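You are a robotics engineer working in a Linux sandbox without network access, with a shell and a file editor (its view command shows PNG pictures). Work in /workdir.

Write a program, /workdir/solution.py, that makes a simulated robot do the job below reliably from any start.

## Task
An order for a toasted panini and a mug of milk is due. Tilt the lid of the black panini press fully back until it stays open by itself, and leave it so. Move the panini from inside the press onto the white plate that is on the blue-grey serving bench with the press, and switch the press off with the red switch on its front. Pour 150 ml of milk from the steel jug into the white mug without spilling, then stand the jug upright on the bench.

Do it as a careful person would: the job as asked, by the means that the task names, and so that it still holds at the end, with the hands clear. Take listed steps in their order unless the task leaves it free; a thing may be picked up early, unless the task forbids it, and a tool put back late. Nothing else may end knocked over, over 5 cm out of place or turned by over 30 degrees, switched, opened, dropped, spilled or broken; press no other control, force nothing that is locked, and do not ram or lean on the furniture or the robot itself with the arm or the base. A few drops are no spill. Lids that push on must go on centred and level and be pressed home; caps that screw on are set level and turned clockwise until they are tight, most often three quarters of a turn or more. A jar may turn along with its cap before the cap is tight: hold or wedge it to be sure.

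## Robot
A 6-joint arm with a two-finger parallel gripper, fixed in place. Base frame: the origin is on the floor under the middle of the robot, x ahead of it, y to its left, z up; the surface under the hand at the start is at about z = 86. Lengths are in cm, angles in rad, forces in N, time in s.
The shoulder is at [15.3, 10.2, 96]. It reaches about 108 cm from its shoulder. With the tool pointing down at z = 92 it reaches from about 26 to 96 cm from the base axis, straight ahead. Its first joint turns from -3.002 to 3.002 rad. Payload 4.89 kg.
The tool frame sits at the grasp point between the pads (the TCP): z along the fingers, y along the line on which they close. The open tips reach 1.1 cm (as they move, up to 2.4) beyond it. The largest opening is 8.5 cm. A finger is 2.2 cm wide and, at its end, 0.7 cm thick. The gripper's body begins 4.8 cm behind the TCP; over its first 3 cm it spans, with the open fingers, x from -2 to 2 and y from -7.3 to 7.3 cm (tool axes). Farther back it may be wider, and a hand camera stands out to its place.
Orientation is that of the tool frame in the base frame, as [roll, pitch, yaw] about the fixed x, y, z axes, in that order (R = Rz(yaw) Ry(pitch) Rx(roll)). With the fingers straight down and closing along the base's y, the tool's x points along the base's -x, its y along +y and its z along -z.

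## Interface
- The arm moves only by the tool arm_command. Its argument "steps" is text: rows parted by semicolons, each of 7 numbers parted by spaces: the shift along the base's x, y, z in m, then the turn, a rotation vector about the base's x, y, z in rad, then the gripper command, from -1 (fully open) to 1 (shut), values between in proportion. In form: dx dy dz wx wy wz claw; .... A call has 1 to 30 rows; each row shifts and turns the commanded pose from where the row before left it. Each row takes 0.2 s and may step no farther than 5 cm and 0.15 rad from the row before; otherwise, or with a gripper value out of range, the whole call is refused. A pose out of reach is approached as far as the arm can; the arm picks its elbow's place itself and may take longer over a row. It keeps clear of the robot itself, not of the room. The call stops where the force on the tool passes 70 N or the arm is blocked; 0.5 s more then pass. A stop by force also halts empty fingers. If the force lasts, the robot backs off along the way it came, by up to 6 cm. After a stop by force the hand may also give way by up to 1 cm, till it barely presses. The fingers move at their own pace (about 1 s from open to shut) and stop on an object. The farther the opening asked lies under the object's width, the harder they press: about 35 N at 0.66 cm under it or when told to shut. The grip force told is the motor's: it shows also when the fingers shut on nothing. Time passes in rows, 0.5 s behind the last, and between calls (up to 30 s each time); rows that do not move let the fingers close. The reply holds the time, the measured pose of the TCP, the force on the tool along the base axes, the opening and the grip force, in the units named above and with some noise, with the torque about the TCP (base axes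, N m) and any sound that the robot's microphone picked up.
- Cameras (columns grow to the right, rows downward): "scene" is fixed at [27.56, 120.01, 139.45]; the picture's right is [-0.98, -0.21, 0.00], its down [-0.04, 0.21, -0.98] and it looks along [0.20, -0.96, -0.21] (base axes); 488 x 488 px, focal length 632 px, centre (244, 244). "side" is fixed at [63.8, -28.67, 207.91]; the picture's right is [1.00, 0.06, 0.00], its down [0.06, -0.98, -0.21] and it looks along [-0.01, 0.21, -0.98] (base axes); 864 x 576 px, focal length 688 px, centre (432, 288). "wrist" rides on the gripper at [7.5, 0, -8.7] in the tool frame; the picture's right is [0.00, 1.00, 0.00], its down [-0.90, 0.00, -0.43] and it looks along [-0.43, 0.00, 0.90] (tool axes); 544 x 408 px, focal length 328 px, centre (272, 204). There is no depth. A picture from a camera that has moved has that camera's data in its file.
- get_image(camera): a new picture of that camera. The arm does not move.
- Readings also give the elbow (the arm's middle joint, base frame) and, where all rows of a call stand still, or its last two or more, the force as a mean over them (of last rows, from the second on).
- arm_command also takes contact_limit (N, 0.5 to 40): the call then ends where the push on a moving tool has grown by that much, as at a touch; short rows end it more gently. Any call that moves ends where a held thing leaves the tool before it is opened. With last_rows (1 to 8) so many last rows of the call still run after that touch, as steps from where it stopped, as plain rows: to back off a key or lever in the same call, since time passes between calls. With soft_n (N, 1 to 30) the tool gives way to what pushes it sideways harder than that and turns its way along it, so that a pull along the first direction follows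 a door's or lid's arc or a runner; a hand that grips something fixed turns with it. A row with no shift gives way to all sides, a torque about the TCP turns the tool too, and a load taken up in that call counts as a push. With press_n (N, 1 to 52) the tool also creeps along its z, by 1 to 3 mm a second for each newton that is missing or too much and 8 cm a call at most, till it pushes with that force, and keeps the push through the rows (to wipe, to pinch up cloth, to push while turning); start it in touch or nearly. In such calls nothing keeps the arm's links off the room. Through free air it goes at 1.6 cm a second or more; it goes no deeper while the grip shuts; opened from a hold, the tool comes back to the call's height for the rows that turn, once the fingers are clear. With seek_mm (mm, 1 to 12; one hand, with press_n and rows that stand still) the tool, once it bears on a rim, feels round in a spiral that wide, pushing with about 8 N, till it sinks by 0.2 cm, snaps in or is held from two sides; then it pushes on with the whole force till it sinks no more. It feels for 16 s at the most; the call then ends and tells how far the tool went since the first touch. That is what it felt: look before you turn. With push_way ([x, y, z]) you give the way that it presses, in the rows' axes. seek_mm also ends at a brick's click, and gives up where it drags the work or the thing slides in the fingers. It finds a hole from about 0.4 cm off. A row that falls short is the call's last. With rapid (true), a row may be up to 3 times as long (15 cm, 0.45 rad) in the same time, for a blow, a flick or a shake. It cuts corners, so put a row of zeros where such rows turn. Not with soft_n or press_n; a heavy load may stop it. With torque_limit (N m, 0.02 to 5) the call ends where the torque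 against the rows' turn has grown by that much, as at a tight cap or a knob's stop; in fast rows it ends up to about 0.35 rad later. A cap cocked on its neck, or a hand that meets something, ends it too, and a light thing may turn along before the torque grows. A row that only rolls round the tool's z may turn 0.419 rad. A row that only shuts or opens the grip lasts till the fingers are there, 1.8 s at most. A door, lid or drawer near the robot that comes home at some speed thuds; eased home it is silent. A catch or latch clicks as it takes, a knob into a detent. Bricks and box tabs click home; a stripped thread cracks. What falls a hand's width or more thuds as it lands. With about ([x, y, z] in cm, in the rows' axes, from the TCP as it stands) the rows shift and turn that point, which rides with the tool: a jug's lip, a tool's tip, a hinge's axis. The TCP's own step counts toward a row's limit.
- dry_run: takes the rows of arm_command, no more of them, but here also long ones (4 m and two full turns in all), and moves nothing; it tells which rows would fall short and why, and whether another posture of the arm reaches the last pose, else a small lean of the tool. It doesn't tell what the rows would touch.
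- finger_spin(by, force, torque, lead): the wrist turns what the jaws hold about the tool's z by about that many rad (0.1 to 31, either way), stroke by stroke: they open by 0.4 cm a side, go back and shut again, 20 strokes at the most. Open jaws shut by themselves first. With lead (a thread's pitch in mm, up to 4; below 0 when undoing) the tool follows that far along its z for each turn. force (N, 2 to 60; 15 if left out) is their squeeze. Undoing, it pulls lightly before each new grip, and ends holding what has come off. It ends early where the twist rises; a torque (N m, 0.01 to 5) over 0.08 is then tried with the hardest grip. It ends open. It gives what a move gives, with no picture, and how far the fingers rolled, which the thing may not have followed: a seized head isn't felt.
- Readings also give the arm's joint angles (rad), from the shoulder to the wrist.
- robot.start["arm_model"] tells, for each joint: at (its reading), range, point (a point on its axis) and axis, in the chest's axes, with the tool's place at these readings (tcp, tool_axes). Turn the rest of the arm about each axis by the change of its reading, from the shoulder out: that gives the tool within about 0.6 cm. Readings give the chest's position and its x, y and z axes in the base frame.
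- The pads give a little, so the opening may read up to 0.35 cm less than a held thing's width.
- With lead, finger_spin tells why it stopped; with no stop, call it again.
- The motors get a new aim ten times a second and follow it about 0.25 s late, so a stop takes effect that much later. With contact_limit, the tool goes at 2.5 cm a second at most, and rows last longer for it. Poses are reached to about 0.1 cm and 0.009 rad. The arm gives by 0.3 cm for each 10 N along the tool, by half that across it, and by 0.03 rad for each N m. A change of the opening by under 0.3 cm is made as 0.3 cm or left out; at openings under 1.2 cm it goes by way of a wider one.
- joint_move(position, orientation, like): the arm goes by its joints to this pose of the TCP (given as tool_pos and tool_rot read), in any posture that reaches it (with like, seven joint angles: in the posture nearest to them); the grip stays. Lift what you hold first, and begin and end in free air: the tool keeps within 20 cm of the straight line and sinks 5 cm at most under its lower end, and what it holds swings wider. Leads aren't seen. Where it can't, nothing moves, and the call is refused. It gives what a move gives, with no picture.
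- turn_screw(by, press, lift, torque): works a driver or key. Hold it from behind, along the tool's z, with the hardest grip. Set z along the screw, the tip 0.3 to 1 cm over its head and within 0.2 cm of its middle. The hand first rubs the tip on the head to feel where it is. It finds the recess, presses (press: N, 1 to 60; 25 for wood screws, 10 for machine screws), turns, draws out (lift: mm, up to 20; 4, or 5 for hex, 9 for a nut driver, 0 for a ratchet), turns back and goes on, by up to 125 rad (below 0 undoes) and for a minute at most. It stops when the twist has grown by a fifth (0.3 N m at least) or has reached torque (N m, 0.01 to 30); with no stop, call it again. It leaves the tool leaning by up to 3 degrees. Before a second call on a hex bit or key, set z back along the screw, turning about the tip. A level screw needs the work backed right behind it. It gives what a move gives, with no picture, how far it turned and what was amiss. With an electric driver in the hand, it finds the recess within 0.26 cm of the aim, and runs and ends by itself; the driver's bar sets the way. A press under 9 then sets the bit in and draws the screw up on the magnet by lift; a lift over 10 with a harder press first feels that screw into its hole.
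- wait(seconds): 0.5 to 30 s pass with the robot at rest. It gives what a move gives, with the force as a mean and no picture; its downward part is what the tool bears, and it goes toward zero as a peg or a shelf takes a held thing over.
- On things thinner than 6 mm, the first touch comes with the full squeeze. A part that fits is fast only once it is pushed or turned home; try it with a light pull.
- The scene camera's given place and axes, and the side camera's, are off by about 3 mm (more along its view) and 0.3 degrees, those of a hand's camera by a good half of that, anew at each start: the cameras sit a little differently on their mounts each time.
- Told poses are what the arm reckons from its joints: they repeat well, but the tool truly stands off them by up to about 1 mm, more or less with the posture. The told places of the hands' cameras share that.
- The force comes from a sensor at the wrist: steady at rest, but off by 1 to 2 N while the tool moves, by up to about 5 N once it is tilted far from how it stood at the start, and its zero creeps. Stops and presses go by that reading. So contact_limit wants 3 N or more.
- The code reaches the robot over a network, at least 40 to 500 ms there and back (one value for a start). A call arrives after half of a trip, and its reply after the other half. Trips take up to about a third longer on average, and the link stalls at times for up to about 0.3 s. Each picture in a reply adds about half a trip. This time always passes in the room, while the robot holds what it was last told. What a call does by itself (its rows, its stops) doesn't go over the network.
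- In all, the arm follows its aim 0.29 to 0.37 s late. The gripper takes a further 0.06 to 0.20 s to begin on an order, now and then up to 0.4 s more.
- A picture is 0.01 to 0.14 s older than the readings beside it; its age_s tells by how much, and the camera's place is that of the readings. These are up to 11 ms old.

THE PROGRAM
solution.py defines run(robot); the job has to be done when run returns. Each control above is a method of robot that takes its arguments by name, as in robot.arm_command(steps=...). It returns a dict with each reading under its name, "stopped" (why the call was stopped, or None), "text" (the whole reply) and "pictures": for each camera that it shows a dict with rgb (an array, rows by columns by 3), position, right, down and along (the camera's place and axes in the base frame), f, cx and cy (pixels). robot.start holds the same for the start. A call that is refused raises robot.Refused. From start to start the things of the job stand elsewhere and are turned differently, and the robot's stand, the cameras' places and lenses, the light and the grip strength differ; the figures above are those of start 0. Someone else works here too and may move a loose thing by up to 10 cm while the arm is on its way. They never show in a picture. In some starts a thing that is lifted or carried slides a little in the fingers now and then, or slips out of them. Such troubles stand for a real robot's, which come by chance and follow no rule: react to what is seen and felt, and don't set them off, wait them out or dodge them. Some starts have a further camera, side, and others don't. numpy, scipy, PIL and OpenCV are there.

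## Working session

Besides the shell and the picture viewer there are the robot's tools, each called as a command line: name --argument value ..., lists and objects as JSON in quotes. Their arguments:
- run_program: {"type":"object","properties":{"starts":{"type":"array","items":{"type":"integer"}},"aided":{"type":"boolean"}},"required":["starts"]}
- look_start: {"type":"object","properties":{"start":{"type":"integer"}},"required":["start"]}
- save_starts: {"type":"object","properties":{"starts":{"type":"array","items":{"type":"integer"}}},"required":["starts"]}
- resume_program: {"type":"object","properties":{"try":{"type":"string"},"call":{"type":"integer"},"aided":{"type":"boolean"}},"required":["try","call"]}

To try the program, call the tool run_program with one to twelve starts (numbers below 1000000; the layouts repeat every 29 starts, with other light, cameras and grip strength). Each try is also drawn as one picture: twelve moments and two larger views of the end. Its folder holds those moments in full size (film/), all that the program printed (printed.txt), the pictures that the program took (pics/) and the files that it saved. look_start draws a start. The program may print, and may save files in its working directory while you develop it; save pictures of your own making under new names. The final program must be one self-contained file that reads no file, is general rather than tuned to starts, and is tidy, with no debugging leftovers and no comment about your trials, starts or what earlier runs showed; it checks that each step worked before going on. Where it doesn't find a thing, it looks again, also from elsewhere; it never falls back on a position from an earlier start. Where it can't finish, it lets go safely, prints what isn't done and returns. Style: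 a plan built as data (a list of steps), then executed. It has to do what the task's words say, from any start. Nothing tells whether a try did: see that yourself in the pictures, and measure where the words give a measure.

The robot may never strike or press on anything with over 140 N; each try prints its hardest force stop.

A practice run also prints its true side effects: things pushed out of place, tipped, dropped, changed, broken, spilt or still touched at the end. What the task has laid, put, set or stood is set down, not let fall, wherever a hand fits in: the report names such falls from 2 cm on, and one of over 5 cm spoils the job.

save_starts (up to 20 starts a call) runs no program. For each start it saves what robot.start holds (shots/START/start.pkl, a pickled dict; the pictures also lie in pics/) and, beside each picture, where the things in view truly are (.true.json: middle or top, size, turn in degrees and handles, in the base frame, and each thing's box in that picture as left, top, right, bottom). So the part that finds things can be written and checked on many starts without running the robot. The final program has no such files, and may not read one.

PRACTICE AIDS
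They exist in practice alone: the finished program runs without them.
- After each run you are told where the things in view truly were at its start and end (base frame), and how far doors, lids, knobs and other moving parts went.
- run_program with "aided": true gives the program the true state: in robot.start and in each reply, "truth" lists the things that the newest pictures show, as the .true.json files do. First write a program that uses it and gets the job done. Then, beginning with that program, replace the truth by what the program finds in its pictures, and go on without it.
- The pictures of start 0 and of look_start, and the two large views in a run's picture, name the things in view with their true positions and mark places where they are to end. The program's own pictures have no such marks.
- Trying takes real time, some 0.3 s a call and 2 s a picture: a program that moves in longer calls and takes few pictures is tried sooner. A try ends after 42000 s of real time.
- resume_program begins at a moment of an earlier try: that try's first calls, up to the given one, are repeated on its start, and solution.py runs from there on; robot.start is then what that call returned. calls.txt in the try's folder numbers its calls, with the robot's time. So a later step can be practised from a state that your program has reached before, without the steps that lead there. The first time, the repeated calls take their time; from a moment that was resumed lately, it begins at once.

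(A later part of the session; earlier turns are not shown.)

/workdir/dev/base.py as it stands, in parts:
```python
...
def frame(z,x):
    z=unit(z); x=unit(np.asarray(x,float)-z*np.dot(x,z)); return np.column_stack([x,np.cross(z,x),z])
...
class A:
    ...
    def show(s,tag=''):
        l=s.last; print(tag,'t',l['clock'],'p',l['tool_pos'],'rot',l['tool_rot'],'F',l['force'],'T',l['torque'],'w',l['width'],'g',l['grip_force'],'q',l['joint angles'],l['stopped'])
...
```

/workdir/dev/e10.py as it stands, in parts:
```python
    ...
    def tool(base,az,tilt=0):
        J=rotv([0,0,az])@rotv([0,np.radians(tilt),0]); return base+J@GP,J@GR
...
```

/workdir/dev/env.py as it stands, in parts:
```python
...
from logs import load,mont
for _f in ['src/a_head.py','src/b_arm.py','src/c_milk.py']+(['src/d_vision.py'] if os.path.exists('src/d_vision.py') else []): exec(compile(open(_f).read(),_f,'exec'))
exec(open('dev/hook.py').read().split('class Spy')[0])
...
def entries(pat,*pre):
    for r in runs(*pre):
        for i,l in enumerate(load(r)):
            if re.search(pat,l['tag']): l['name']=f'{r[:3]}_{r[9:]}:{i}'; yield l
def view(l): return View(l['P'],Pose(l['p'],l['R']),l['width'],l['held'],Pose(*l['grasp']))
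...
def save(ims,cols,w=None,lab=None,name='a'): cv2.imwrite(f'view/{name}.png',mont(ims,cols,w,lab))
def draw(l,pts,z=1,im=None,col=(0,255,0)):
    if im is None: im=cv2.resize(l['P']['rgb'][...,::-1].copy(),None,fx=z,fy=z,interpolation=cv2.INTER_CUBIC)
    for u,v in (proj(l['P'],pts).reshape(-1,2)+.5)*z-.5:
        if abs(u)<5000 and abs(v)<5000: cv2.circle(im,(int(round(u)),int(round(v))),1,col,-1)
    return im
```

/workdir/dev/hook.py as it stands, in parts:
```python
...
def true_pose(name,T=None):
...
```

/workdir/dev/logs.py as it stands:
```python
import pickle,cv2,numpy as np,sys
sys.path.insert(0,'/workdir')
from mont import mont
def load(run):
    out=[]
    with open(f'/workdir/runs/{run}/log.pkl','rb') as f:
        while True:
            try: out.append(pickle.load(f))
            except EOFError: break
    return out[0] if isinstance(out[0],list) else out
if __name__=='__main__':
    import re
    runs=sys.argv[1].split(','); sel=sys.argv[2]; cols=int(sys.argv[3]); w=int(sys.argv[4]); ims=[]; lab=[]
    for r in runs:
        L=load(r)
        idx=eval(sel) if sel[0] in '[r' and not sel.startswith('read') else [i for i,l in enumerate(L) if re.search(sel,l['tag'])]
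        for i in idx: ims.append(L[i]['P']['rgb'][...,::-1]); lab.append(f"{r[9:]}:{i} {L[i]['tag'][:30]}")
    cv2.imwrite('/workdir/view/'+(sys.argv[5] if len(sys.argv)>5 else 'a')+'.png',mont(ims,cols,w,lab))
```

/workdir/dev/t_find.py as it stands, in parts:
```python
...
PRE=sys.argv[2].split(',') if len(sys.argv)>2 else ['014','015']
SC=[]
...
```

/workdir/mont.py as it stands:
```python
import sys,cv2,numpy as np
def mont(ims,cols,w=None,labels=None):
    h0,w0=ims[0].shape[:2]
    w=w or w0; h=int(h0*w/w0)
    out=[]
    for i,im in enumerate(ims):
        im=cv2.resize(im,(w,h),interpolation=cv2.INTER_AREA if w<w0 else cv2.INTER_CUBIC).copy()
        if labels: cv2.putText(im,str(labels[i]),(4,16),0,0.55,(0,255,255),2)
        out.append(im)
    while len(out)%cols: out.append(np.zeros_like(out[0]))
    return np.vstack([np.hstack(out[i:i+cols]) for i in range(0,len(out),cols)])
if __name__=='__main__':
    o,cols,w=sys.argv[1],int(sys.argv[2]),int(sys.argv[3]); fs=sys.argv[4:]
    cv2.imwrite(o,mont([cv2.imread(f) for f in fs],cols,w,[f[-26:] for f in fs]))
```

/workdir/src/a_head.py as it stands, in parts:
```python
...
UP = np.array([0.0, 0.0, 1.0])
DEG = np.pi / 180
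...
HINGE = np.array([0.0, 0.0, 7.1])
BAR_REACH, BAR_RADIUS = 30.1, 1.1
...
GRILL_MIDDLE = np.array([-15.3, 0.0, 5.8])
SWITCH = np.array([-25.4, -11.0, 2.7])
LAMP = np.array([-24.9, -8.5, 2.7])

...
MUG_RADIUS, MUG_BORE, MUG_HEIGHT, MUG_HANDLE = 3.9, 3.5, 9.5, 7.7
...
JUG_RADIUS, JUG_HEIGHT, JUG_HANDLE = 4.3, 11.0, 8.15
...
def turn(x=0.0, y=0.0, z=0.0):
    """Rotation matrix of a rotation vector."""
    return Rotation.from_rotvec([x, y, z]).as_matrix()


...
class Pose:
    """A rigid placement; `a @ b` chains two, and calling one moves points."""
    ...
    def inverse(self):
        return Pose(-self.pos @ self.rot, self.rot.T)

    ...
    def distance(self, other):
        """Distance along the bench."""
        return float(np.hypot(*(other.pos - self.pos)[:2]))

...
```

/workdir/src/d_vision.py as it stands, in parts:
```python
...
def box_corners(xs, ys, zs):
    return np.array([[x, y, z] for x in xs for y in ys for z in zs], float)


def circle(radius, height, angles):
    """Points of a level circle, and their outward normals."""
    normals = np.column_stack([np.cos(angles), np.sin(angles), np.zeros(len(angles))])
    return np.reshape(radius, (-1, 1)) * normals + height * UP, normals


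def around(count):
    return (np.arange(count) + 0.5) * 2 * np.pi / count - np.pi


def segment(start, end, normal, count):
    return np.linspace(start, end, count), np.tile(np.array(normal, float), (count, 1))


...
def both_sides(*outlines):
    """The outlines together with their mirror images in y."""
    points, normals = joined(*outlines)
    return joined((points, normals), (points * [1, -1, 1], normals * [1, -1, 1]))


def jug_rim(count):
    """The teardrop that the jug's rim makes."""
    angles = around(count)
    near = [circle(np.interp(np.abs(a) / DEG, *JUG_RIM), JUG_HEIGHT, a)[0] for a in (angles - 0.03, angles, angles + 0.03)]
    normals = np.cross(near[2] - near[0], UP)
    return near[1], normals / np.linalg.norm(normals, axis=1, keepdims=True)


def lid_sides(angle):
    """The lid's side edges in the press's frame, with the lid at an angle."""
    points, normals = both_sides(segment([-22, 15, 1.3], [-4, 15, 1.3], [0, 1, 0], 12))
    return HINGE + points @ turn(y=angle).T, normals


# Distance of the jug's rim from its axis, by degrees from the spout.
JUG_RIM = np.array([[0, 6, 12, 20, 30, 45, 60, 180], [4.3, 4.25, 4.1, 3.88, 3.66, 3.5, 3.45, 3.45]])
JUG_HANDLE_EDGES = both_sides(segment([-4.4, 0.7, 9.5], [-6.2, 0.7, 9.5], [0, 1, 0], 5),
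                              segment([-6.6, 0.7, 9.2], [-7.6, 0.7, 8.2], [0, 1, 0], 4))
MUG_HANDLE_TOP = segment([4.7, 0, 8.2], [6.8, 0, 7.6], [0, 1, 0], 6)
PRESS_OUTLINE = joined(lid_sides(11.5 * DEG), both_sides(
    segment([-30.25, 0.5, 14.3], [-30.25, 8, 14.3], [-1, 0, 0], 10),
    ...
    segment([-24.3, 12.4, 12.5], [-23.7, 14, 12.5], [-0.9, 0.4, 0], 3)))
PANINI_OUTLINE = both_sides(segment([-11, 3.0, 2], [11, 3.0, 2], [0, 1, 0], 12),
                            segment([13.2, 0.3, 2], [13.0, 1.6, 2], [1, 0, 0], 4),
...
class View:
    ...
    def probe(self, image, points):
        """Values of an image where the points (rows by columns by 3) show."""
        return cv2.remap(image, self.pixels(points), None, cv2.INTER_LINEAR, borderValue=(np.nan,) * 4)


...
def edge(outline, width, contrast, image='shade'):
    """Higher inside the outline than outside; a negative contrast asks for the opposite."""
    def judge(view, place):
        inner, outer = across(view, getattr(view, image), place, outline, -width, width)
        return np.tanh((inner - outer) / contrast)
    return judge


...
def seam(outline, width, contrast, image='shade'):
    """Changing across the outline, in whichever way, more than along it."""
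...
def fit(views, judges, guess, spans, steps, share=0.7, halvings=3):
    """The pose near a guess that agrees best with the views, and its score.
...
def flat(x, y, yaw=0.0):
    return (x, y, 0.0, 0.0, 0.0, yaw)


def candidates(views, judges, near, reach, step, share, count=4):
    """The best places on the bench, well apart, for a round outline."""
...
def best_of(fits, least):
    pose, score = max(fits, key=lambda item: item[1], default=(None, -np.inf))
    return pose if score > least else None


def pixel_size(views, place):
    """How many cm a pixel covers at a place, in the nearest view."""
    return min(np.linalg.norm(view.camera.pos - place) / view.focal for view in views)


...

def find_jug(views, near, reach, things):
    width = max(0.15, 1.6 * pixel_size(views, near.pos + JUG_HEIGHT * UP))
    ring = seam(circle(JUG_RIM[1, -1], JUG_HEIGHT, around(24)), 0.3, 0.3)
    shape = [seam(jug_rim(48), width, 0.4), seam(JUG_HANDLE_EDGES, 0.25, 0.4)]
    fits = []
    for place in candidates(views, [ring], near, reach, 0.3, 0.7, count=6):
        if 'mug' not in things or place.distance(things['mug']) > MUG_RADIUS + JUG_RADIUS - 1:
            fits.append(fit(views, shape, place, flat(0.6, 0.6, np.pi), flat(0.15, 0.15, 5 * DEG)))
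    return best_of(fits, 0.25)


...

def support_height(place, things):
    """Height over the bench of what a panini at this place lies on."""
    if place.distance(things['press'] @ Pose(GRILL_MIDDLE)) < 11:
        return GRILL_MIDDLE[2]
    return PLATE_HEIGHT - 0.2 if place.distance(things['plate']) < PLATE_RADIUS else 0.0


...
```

View /workdir/view/a.png

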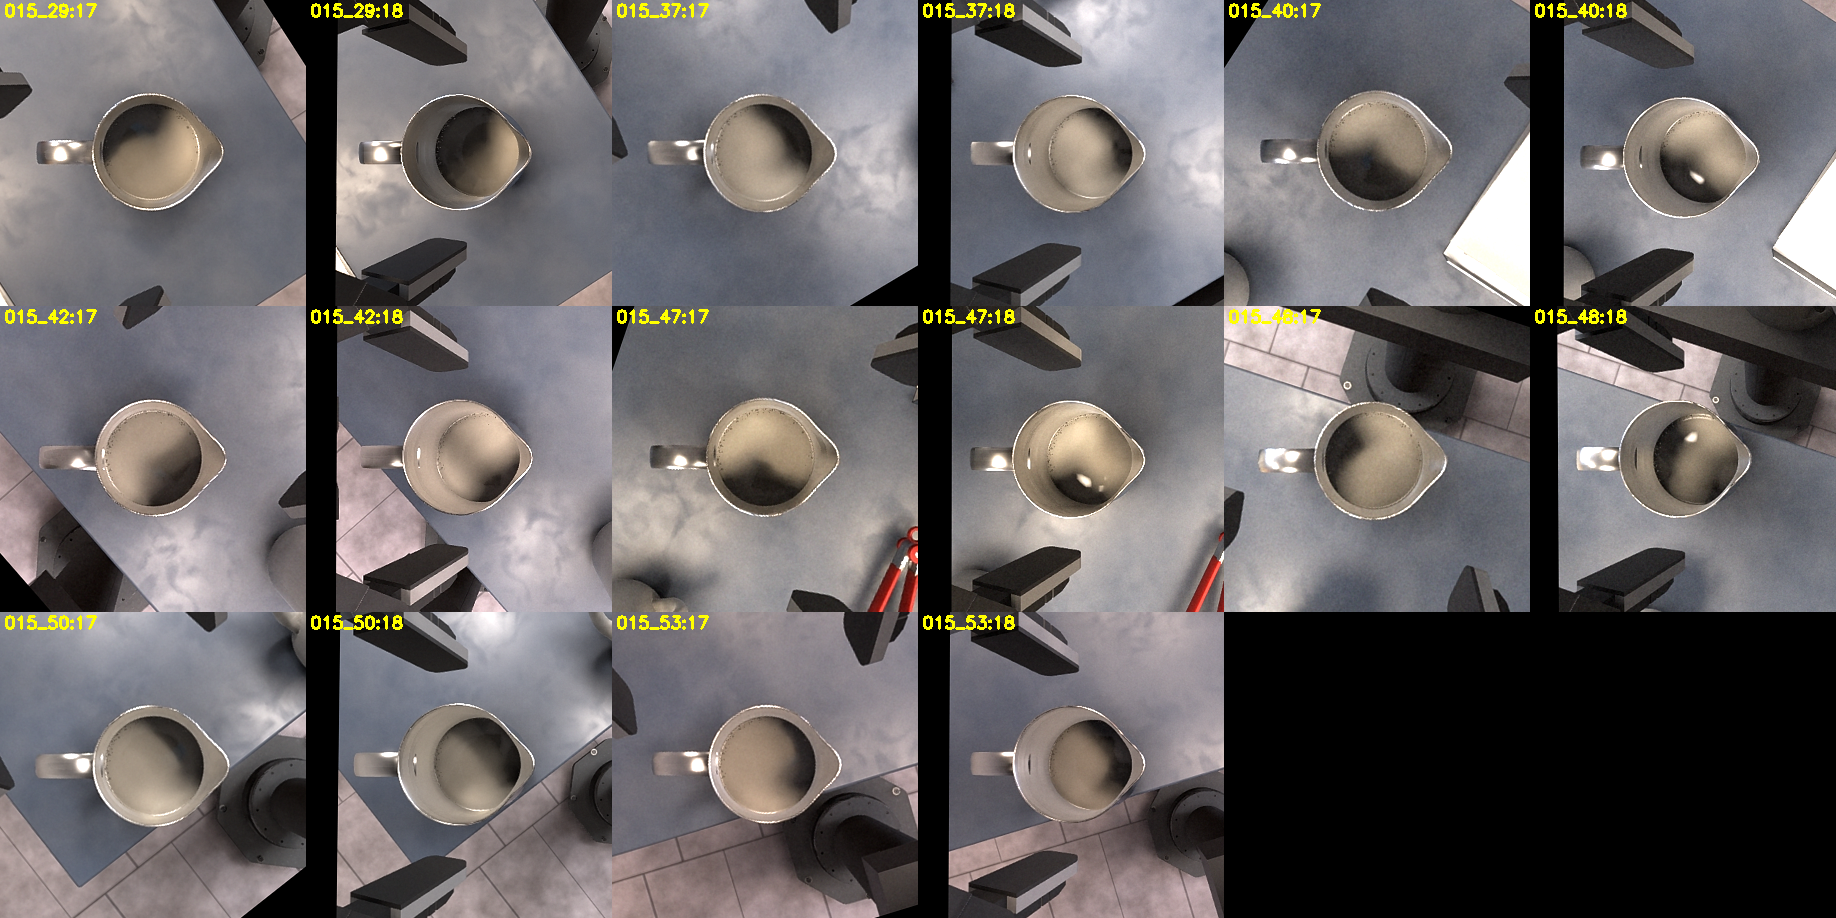

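```bash
cd /workdir && python3 - <<'E'
import re
s=open('src/d_vision.py').read()
a=s.index('def lid_sides'); b=s.index('# Distance of the jug')
s=s[:a]+'''def on_lid(angle, outline):
    """An outline of the lid, given from the hinge, in the press's frame."""
    return HINGE + outline[0] @ turn(y=angle).T, outline[1] @ turn(y=angle).T


'''+s[b:]
a=s.index('PRESS_OUTLINE ='); b=s.index('PANINI_OUTLINE =')
s=s[:a]+'''SHUT_PRESS = both_sides(on_lid(11.5 * DEG, segment([-21, 14.4, 4], [-10, 14.4, 4], [0, 1, 0], 8)),
                        segment([-30.15, 0.5, 14.4], [-30.15, 8, 14.4], [-1, 0, 0], 10),
                        segment([-29.7, 9.7, 14.3], [-28.6, 10.8, 14.3], [-0.7, 0.7, 0], 3),
                        segment([-27.2, 11.7, 14.2], [-25, 11.7, 13.8], [0, 1, 0], 4),
                        segment([-23.55, 12.2, 12.5], [-23.55, 13, 12.5], [-1, 0, 0], 2))
LID_UNDERSIDE = both_sides(segment([-22, 14, 1], [-4, 14, 1], [0, 1, 0], 12),
                           segment([-24.3, 1, 1], [-24.3, 13, 1], [-1, 0, 0], 4),
                           segment([-23.2, 1, 1], [-23.2, 13, 1], [-1, 0, 0], 4),
                           segment([-1.5, 8.5, 0], [-1.5, 13, 0], [1, 0, 0], 3))
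'''+s[b:]
a=s.index('def find_jug'); b=s.index('def support_height')
s=s[:a]+'''def jug_judges(width):
    rim = jug_rim(48)
    return [seam(rim, width, 0.4), edge(rim, 0.3, 0.04, 'warmth'), seam(JUG_HANDLE_EDGES, 0.25, 0.4)]


def find_jug(views, near, reach, things):
    ring = circle(JUG_RIM[1, -1], JUG_HEIGHT, around(24))
    coarse = [seam(ring, 0.3, 0.3), edge(ring, 0.5, 0.04, 'warmth')]
    fine = jug_judges(max(0.15, 1.6 * pixel_size(views, near.pos + JUG_HEIGHT * UP)))
    fits = []
    for place in candidates(views, coarse, near, reach, 0.3, 0.7, count=6):
        if 'mug' not in things or place.distance(things['mug']) > MUG_RADIUS + JUG_RADIUS - 1:
            fits.append(fit(views, fine, place, flat(0.6, 0.6, np.pi), flat(0.12, 0.12, 5 * DEG)))
    return best_of(fits, 0.35)


def find_press(views, near, reach, things):
    bar = near @ Pose([-BAR_REACH, 0, 0])
    outline = (SHUT_PRESS[0] + [BAR_REACH, 0, 0], SHUT_PRESS[1])
    bar, _ = fit(views, [edge(outline, 0.9, -0.25)], bar, flat(reach, reach, 10 * DEG), flat(0.6, 0.6, 5 * DEG), halvings=1)
    bar, score = fit(views, [edge(outline, 0.25, -0.3)], bar, flat(0.8, 0.8, 3 * DEG), flat(0.1, 0.1, 0.5 * DEG))
    return best_of([(bar @ Pose([BAR_REACH, 0, 0]), score)], 0.4)


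def lid_angle(view, press):
    """How far the raised lid is tilted back, or None if its underside does not show."""
    fits = [(angle, fit([view], [edge(on_lid(angle, LID_UNDERSIDE), 0.4, -0.3)], press, (0, 1, 0.6, 0, 0, 0), (0, 0.2, 0.2, 0, 0, 0),
                        halvings=0)[1]) for angle in np.arange(60, 111, 2) * DEG]
    return best_of(fits, 0.35)


def find_switch(view, press):
    """Pose of the red rocker, or None, and whether the lamp beside it is lit."""
    face = box_corners((-0.4, 0, 0.4), (-0.45, 0, 0.45), (0,))
    judges = [lambda view, place: view.probe(view.redness, place(face)),
              edge(circle(0.75, 0, around(12)), 0.3, 0.3, 'redness')]
    rocker = best_of([fit([view], judges, press @ Pose(SWITCH), flat(2.5, 1.5), flat(0.1, 0.1), halvings=0)], 0.25)
    if rocker is None:
        return None, False
    spread = np.arange(-0.6, 0.61, 0.1)
    glow = view.probe(view.rgb[..., 0], rocker(LAMP - SWITCH + box_corners(spread, spread, (0,)))[None])
    return rocker, bool(np.nanmax(glow) > 120)


'''+s[b:]
open('src/d_vision.py','w').write(s)
s=open('src/a_head.py').read()
s=s.replace("SWITCH = np.array([-25.4, -11.0, 2.7])\nLAMP = np.array([-24.9, -8.5, 2.7])","SWITCH = np.array([-25.1, -11.0, 2.7])\nLAMP = np.array([-24.85, -8.5, 2.7])")
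open('src/a_head.py','w').write(s)
E
cat > dev/t_lid.py <<'E'
exec(open('/workdir/dev/t_find.py').read().split("what=")[0])
for l in entries('see_lamp|lid_is|see_switch',*PRE):
    v=view(l); t=true_pose('press',l['truth'])
    if 'lid' in l['tag']:
        print('\n',l['name'],round(lid_angle(v,t@Pose([.2,.3,0]))/DEG),SC[-1],end='')
    r,lit=find_switch(v,t); print(' |',t.inverse()(r.pos)[:2].round(1),lit,SC[-1],end='')
E
python3 dev/t_lid.py x | cut -c1-220; echo; for w in press jug survey; do echo == $w; timeout 500 python3 dev/t_find.py $w; done 2>&1 | cut -c1-420
```

```text
 014_1:5 102 [0.72, 0.7] | [-24.8 -11.2] True [0.62] | [-25.3 -10.9] True [0.6] | [-25.2 -10.9] True [0.59] | [-25.3 -10.9] True [0.58] | [-25.3 -10.9] True [0.59] | [-25.3 -10.9] True [0.6] | [-25.5 -10.9] False [0.69] 
 014_23:5 100 [0.67, 0.65] | [-24.9 -10.8] True [0.61] | [-25.3 -10.6] True [0.57] | [-25.4 -10.6] True [0.57] | [-25.4 -10.6] True [0.58] | [-25.4 -10.6] False [0.67] | [-25.5 -10.7] False [0.64]
 014_28:5 100 [0.7, 0.69] | [-24.8 -11.4] True [0.61] | [-25.2 -11.1] True [0.55] | [-25.4 -11.1] False [0.66] | [-25.4 -11.1] False [0.65]
 014_4:5 100 [0.69, 0.67] | [-25.2 -11.4] True [0.62] | [-25.6 -11.1] True [0.59] | [-25.6 -11.1] True [0.58] | [-25.6 -11.2] True [0.58] | [-25.9 -11.1] False [0.68] | [-25.9 -11.2] False [0.65]
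 015_29:5 102 [0.74, 0.71] | [-24.9 -11.4] True [0.62] | [-25.6 -11. ] True [0.58] | [-25.6 -11.1] False [0.68] | [-25.7 -11.1] False [0.66]
 015_37:5 100 [0.71, 0.69] | [-24.9 -11.1] True [0.62] | [-25.4 -10.9] True [0.58] | [-25.5 -10.9] False [0.67] | [-25.6 -11. ] False [0.66]
 015_40:5 100 [0.71, 0.7] | [-25.  -11.1] True [0.61] | [-25.5 -10.8] True [0.55] | [-25.6 -10.8] False [0.67] | [-25.7 -10.9] False [0.65]
 015_42:5 102 [0.75, 0.73] | [-24.8 -11.2] True [0.62] | [-25.5 -10.8] True [0.56] | [-25.4 -10.9] False [0.68] | [-25.6 -11. ] False [0.67]
 015_47:5 98 [0.72, 0.7] | [-24.8 -11.1] True [0.62] | [-25.3 -10.7] True [0.57] | [-25.4 -10.8] False [0.68] | [-25.5 -10.9] False [0.67]
 015_48:5 100 [0.71, 0.71] | [-24.6 -11.4] True [0.61] | [-25.2 -11. ] True [0.59] | [-25.3 -11.1] False [0.68] | [-25.4 -11.1] False [0.65]
 015_50:5 100 [0.75, 0.71] | [-25.2 -11.3] True [0.6] | [-25.5 -11. ] True [0.58] | [-25.6 -11.1] False [0.67] | [-25.7 -11.1] False [0.65]
 015_53:5 100 [0.72, 0.71] | [-25.1 -11.4] True [0.62] | [-25.6 -11.1] True [0.56] | [-25.7 -11.2] False [0.67] | [-25.8 -11.2] False [0.66]

== press

014_1 | 4  0.10 -0.34 -0.8 [0.88]
014_23 | 4  0.06  0.02 -0.6 [0.93]
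014_28 | 4  0.15 -0.48 -0.3 [0.91]
014_4 | 4 -0.31 -0.40  0.0 [0.89]
015_29 | 4 -0.01 -0.40 -0.2 [0.89]
015_37 | 4  0.05 -0.34 -0.9 [0.91]
015_40 | 4 -0.06 -0.19 -0.7 [0.85]
015_42 | 4 -0.03 -0.14  0.0 [0.88]
015_47 | 4  0.04 -0.14 -0.8 [0.91]
015_48 | 4  0.18 -0.32 -0.5 [0.9]
015_50 | 4 -0.20 -0.31 -0.4 [0.84]
015_53 | 4 -0.10 -0.63 -0.5 [0.88]
== jug

014_1 | 21 -0.05 -0.03    2 [0.65, 0.22] | 22 -0.14 -0.08    0 [0.7, 0.25] | 29 -0.08  0.08    0 [0.65, 0.23]
014_23 | 19  0.01  0.27    1 [0.65, 0.22] | 20 -0.03 -0.33    1 [0.63, 0.24] | 27  0.02  0.19    1 [0.6, 0.25]
014_28 | 17  0.36 -0.02   -0 [0.63, 0.3] | 18  0.19 -0.19    0 [0.53, 0.21] | 25  0.24 -0.10    1 [0.54, 0.3]
014_4 | 19 -0.23 -0.24    2 [0.62, 0.23] | 20 -0.07  0.08    1 [0.68, 0.21] | 27 -0.18 -0.14    1 [0.57, 0.18]
015_29 | 17  0.20 -0.20   -1 [0.67, 0.25] | 18 -0.01 -0.16    2 [0.6, 0.19] | 25  0.21 -0.16   -1 [0.63, 0.25] | 26  0.14 -0.08   -2 [0.62, 0.23]
015_37 | 17  0.09  0.22   -2 [0.61, 0.24] | 18 -0.11  0.13   -0 [0.65, 0.28] | 25  0.04  0.05   -1 [0.64, 0.2] | 26  0.02  0.13   -2 [0.6, 0.2]
015_40 | 17 -0.11  0.20    2 [0.62, 0.26] | 18  0.05 -0.18   -1 [0.68, 0.25] | 25 -0.07  0.24   -1 [0.6, 0.18]
015_42 | 17  0.03  0.16    1 [0.67, 0.26] | 18  0.08  0.13    1 [0.72, 0.22] | 25 -0.00  0.11    1 [0.67, 0.26]
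015_47 | 17 -0.01  0.12    1 [0.69, 0.23] | 18  0.02  0.01    2 [0.7, 0.3] | 25 -0.19  0.09    1 [0.61, 0.22]
015_48 | 17  0.26 -0.25   -2 [0.67, 0.22] | 18  0.19 -0.38   -2 [0.62, 0.19] | 25  0.30 -0.18   -2 [0.6, 0.21]
015_50 | 17 -0.04  0.12    1 [0.62, 0.23] | 18  0.03  0.10   -1 [0.68, 0.22] | 25 -0.06  0.04    0 [0.62, 0.24]
015_53 | 17 -0.01 -0.15   -2 [0.6, 0.24] | 18  0.24  0.05    2 [0.55, 0.28] | 25 -0.07 -0.07   -2 [0.52, 0.2]
== survey
1 | plate  0.15  0.05    0 [0.91, 0.31] | mug  0.20  0.08   -1 [0.94, 0.12] | jug  0.06 -0.05    2 [0.63, 0.31] | press  0.18  0.04  0.2 [0.75] 3.2
23 | plate  0.07  0.35    0 [0.86, 0.28] | mug  0.08  0.21    1 [0.87, 0.14] | jug -0.03  0.35    1 [0.62, 0.29] | press  0.06  0.56  1.0 [0.78] 3.5
28 | plate  0.12 -0.20    0 [0.82, 0.28] | mug  0.09 -0.36    3 [0.89, 0.1] | jug  0.22 -0.22    0 [0.59, 0.26] | press  0.16 -0.21  0.3 [0.82] 3.5
4 | plate -0.27 -0.23    0 [0.84, 0.25] | mug -0.23 -0.36    0 [0.62, 0.29] | jug -0.35 -0.25    1 [0.6, 0.26] | press -2.26 -0.41 -1.6 [0.46] 3.1
29 | plate  0.10 -0.15    0 [0.89, 0.17] | mug  0.10 -0.24   -2 [0.55, 0.13] | jug  0.18 -0.30    2 [0.57, 0.3] | press -0.22 -0.57 -0.8 [0.81] 3.5
37 | plate  0.03  0.10    0 [0.86, 0.24] | mug  0.19 -0.05   -1 [0.93, 0.12] | jug  0.12  0.24    0 [0.63, 0.62] | press -0.11  0.17  1.1 [0.77] 3.4
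40 | plate -0.05  0.17    0 [0.89, 0.16] | mug -0.02 -0.00    0 [0.68, 0.12] | jug -0.03  0.25    2 [0.64, 0.33] | press -0.03  1.53  0.8 [0.67] 3.4
42 | plate  0.12  0.10    0 [0.85, 0.2] | mug  0.16 -0.21    0 [0.42, 0.15] | jug  0.10  0.06    2 [0.59, 0.34] | press -0.01 -0.03  0.3 [0.75] 3.5
47 | plate  0.07  0.25    0 [0.89, 0.17] | mug  0.14  0.23   -2 [0.9, 0.14] | jug -0.03  0.24    2 [0.66, 0.33] | press  0.01 -0.04  0.0 [0.81] 3.4
48 | plate  0.25 -0.12    0 [0.89, 0.19] | mug  0.30 -0.15   -2 [0.82, 0.16] | jug  0.32 -0.19   -2 [0.57, 0.38] | press  0.19 -0.31  0.1 [0.82] 3.4
50 | plate -0.08 -0.07    0 [0.79, 0.15] | mug -0.00  0.01    0 [0.49, 0.08] | jug -0.06  0.15   -0 [0.65, 0.18] | press NONE [0.3] 3.4
53 | plate -0.10 -0.10    0 [0.9, 0.15] | mug -0.06 -0.17    2 [0.82, 0.15] | jug  0.36 -0.16  -10 [0.42, 0.3] | press -0.18 -0.77 -1.1 [0.81] 3.4
```

```bash
cd /workdir && python3 dev/logs.py 015_start42,015_start47,015_start53 '[19,20,21,22]' 4 480
```

```text
(no output)
```

View /workdir/view/a.png

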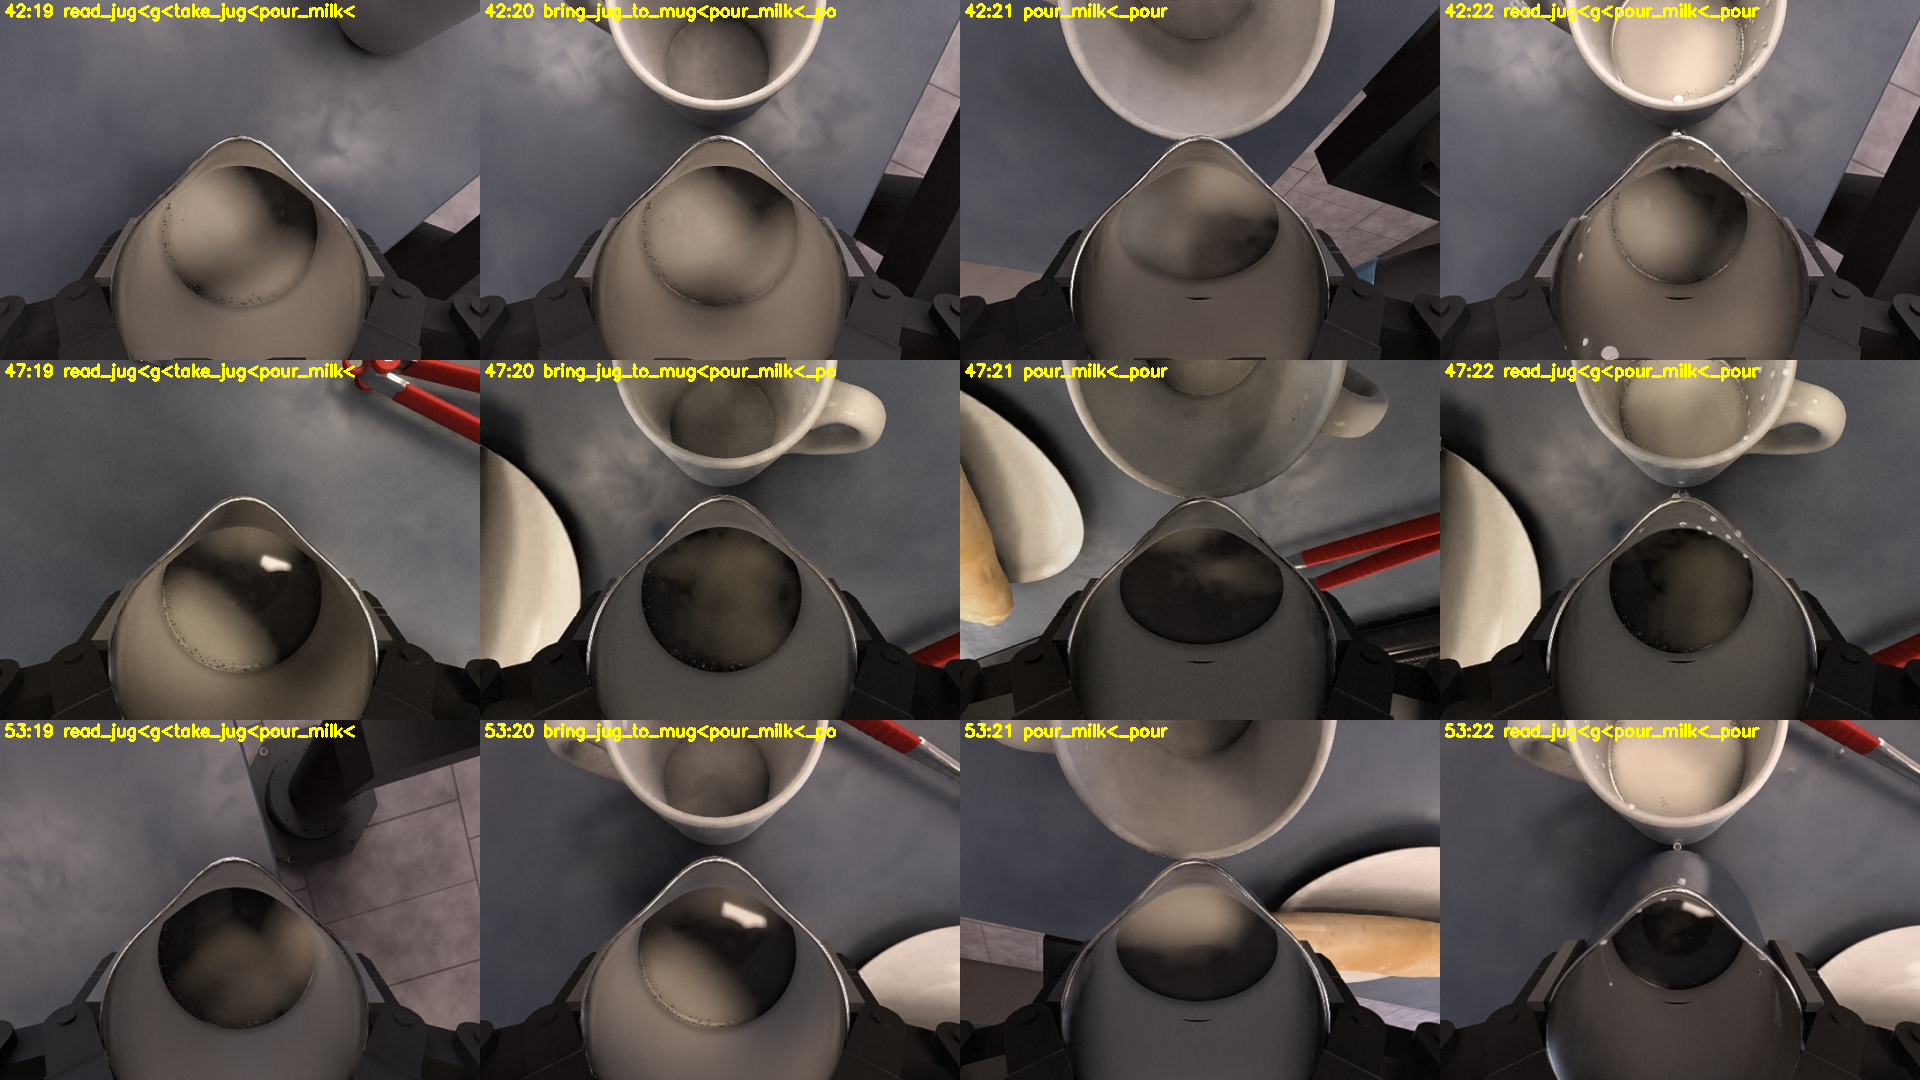

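```bash
cd /workdir && python3 - <<'E'
exec(open('dev/env.py').read())
ims=[];lab=[]
for l in list(entries('^read_jug<g<take','015'))[2:6]:
    j=Pose(l['p'],l['R'])@Pose(*l['grasp'])
    l['P']=dict(l['P']); l['P']['rgb']=(255*(l['P']['rgb']/255.)**.7).astype(np.uint8)
    im=draw(l,j(jug_rim(120)[0]),2.6)
    im=draw(l,j(circle(3.8,5.6,around(60))[0]),2.6,im,(0,0,255))
    ims.append(im[350:,250:1170]); lab.append(l['name']); print(j.pos,true_pose('jug',l['truth']).pos, l['truth']['steel milk jug'])
save(ims,2,None,lab)
E
```

```text
[48.76138973 16.57698296 87.79002602] [48.79347408 16.73481417 86.        ] {'name': 'steel milk jug', 'centre': [47.2, 15.7, 93.3], 'size': [12.5, 8.6, 11.0], 'yaw': -147.0, 'tilt': 0, 'foot_top_z': [87.8, 98.8], 'handles': [[42.1, 12.3, 94.8]]}
[36.83312182 14.66296524 87.87998481] [36.9339482  14.55348784 86.        ] {'name': 'steel milk jug', 'centre': [35.5, 15.8, 93.4], 'size': [12.5, 8.6, 11.0], 'yaw': 139.0, 'tilt': 0, 'foot_top_z': [87.9, 98.9], 'handles': [[31.0, 19.8, 94.9]]}
[47.65648529  7.65857949 87.84      ] [47.79648529  7.71857949 86.        ] {'name': 'steel milk jug', 'centre': [46.0, 7.1, 93.3], 'size': [12.5, 8.6, 11.0], 'yaw': -161.0, 'tilt': 0, 'foot_top_z': [87.8, 98.9], 'handles': [[40.2, 5.1, 94.9]]}
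[31.72337488 -1.65661107 87.80039767] [31.71286771 -1.59299262 86.        ] {'name': 'steel milk jug', 'centre': [32.3, -3.4, 93.3], 'size': [12.5, 8.6, 11.0], 'yaw': -72.0, 'tilt': 0, 'foot_top_z': [87.8, 98.8], 'handles': [[34.2, -9.2, 94.8]]}
```

View /workdir/view/a.png

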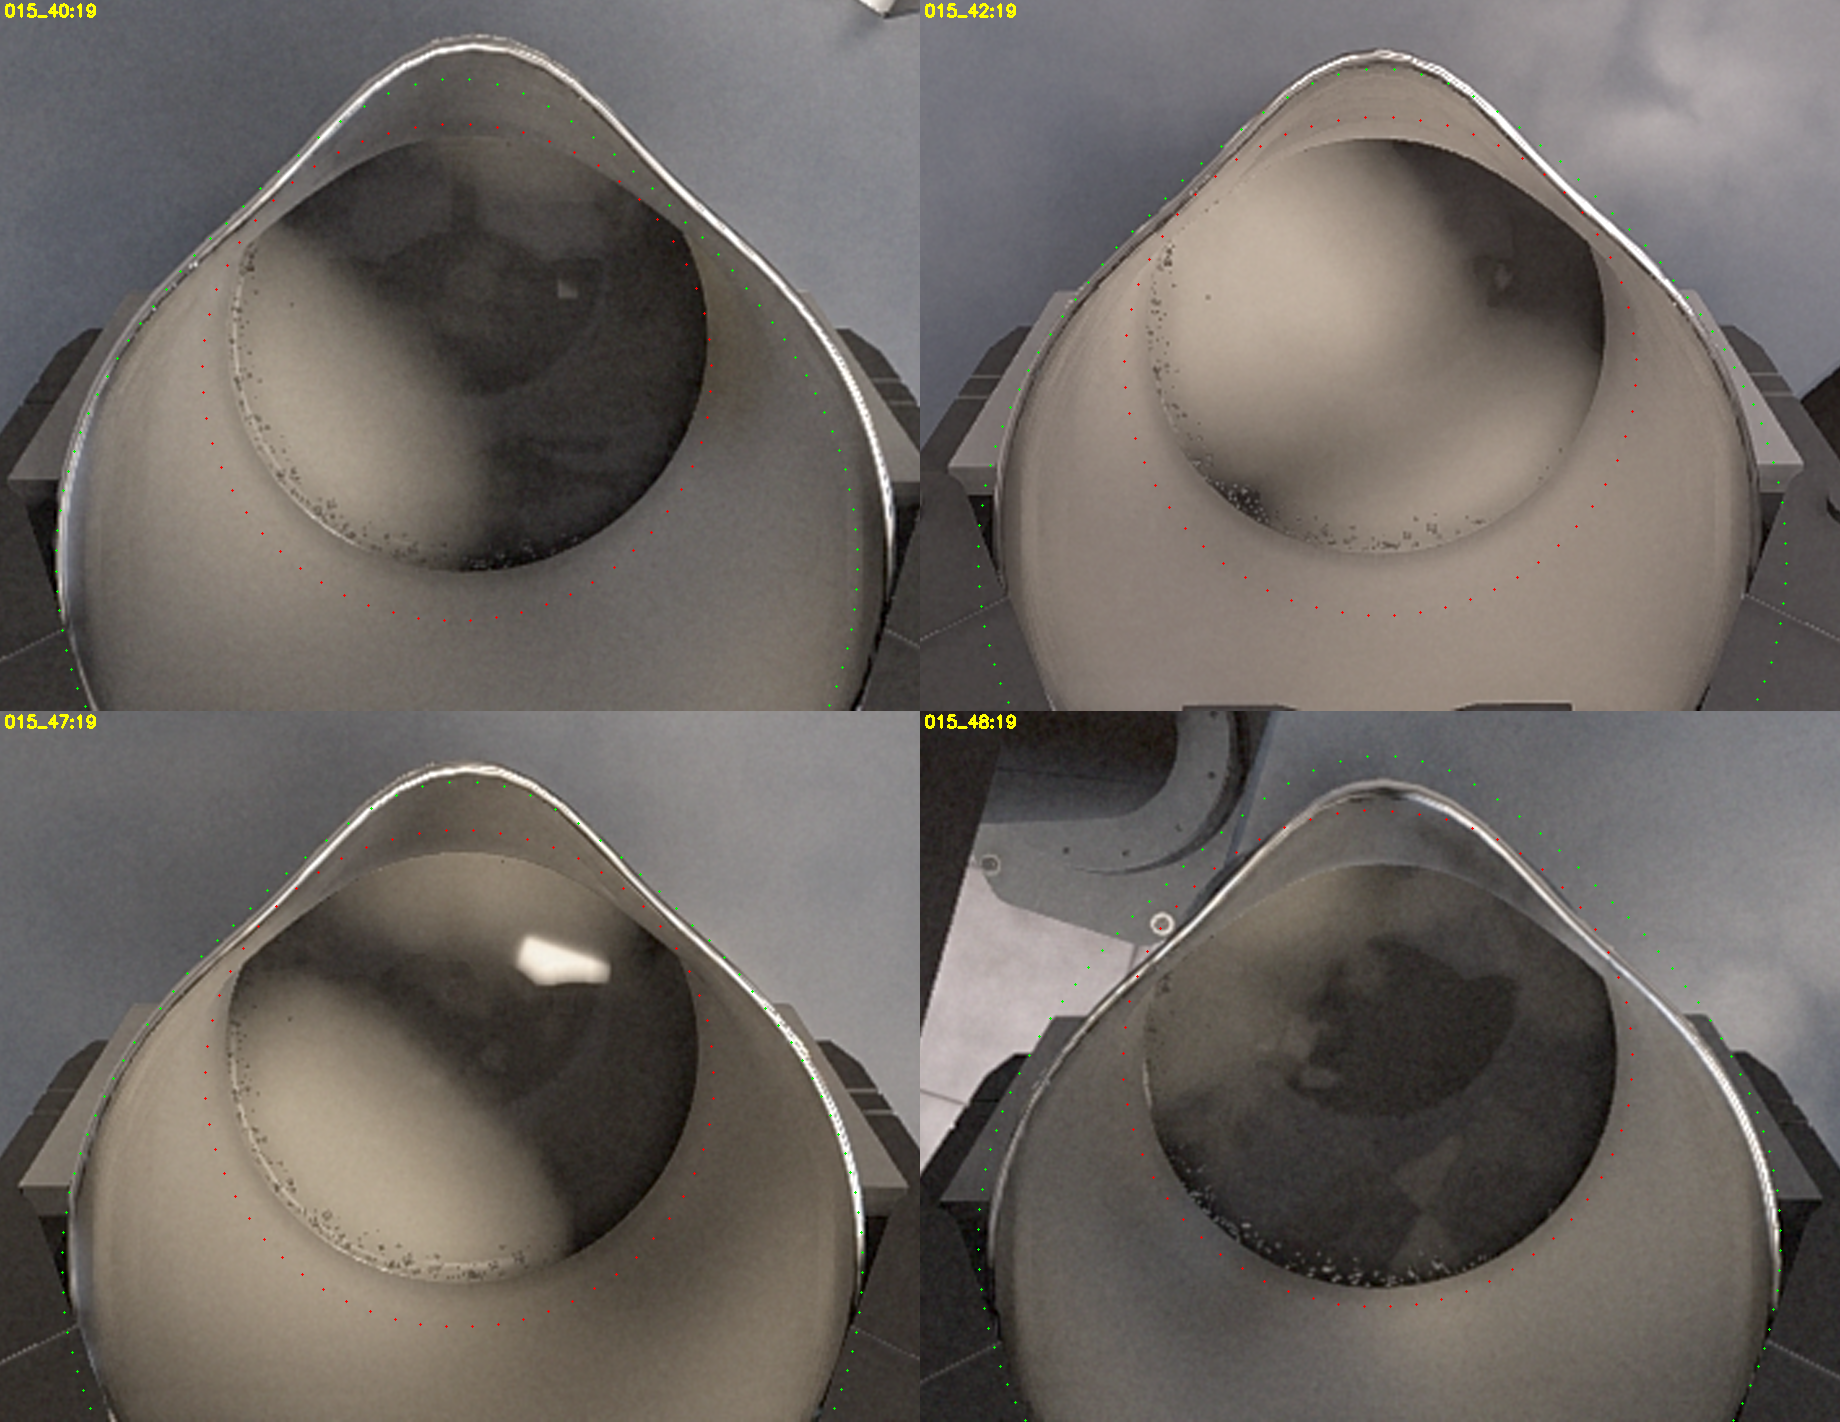

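```bash
cd /workdir && cat > dev/t_rim.py <<'E'
exec(open('/workdir/dev/env.py').read())
np.set_printoptions(linewidth=220,precision=3,suppress=True)
def rim_at(angles):
    near = [circle(np.interp(np.abs(a) / DEG, *JUG_RIM), JUG_HEIGHT, a)[0] for a in (angles - 0.03, angles, angles + 0.03)]
    normals = np.cross(near[2] - near[0], UP)
    return near[1], normals / np.linalg.norm(normals, axis=1, keepdims=True)
E=[]
for l in entries('^(read_jug|bring|stand_jug)','014','015'):
    if l['width']<7.745: continue
    v=view(l); v.shade=v.raw_shade.astype(np.float32); E.append([l,v,v.tool@Pose(*l['grasp'])])
print(len(E))
A=np.linspace(-100,100,81)*DEG
JUG_RIM=np.array([np.arange(0,105,5.),np.interp(np.arange(0,105,5.),*JUG_RIM)])
for it in range(4):
    R=[];D=[]
    for e in E:
        l,v,g=e; o=rim_at(A)
        w=.15 if it==0 else .08
        p,s=fit([v],[seam(o,w,.4)],g,(.4,.3,.5,0,0,4*DEG) if it==0 else (.1,.1,.2,0,0,2*DEG),(.05,.05,.1,0,0,2*DEG),halvings=3); e[2]=p
        offs=np.arange(-.25,.251,.01)
        pr=np.array([seam((o[0]+d*o[1],o[1]),.06,.4)(v,lambda q:p(q)[None].astype(np.float32))[0] for d in offs])
        R.append(pr); D.append([*(p.pos-(v.tool@Pose(*l['grasp'])).pos)@p.rot,s])
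    M=np.nanmean(R,0); M=(M+M[:,::-1])/2; M=cv2.GaussianBlur(M,(0,0),1.5)
    d=offs[M.argmax(0)][40::2]; nr=np.einsum('ij,ij->i',o[1],np.column_stack([np.cos(A),np.sin(A),0*A]))[40::2]
    JUG_RIM[1]+=d/nr; print(np.mean(D,0),np.std(D,0)); print(JUG_RIM[1])
for e,d in zip(E,D): print(e[0]['name'],np.array(d),end=' | ')
E
python3 dev/t_rim.py
```

```text
33
[-0.123 -0.008 -0.267  0.585] [0.165 0.11  0.226 0.051]
[4.51  4.473 4.361 4.103 3.774 3.665 3.567 3.526 3.624 3.591 3.573 3.567 3.55  3.55  3.55  3.54  3.54  3.54  3.36  3.37  3.37 ]
[-0.134 -0.007 -0.28   0.586] [0.148 0.098 0.274 0.054]
[4.52  4.473 4.361 4.103 3.881 3.77  3.577 3.536 3.614 3.591 3.583 3.577 3.56  3.56  3.56  3.55  3.55  3.55  3.37  3.38  3.38 ]
[-0.143 -0.003 -0.343  0.609] [0.141 0.107 0.27  0.054]
[4.52  4.473 4.35  4.115 3.904 3.792 3.588 3.546 3.614 3.591 3.583 3.587 3.57  3.57  3.57  3.56  3.56  3.561 3.391 3.41  3.41 ]
[-0.142 -0.002 -0.385  0.624] [0.144 0.107 0.281 0.056]
[4.53  4.473 4.35  4.115 3.915 3.792 3.588 3.546 3.614 3.591 3.593 3.597 3.58  3.58  3.58  3.57  3.57  3.571 3.412 3.43  3.42 ]
014_1:23 [-0.131 -0.083 -0.288  0.69 ] | 014_1:24 [-0.189 -0.148 -0.5    0.68 ] | 014_1:26 [-0.11  -0.073 -0.275  0.652] | 014_1:28 [-0.077 -0.028 -0.213  0.666] | 014_28:19 [-0.415 -0.05  -0.35   0.661] | 014_28:20 [-0.26   0.112 -0.275  0.564] | 014_28:22 [-0.146  0.112 -0.35   0.525] | 014_28:24 [-0.428 -0.049 -0.388  0.657] | 014_4:21 [-0.257  0.177 -0.512  0.726] | 014_4:22 [ 0.094 -0.029 -0.362  0.614] | 014_4:24 [ 0.069 -0.011 -0.4    0.568] | 014_4:26 [-0.099  0.278 -0.35   0.682] | 015_29:19 [-0.233  0.031 -0.65   0.658] | 015_37:19 [-0.227  0.039 -0.425  0.58 ] | 015_37:20 [-0.247  0.044 -0.587  0.645] | 015_40:19 [ 0.077 -0.12  -0.1    0.663] | 015_40:20 [-0.077 -0.193  0.05   0.556]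 | 015_40:22 [-0.125 -0.047 -0.325  0.488] | 015_40:24 [-0.017 -0.121 -0.05   0.618] | 015_42:19 [-0.15   0.032 -0.775  0.63 ] | 015_42:20 [-0.183  0.092 -0.85   0.635] | 015_42:22 [ 0.011  0.069 -0.813  0.559] | 015_42:24 [ 0.046  0.039 -0.85   0.55 ] | 015_47:19 [-0.207 -0.043 -0.513  0.689] | 015_47:20 [-0.216 -0.227 -0.563  0.67 ] | 015_47:22 [-0.232 -0.204 -0.6    0.647] | 015_47:24 [-0.157  0.038 -0.438  0.691] | 015_50:19 [-0.025  0.013  0.162  0.604] | 015_50:20 [-0.1    0.05   0.     0.647] | 015_50:22 [0.048 0.035 0.175 0.565] | 015_50:24 [0.036 0.032 0.075 0.572] | 015_53:19 [-0.27   0.053 -0.7    0.58 ] | 015_53:20 [-0.492  0.101 -0.662  0.673] | 
```

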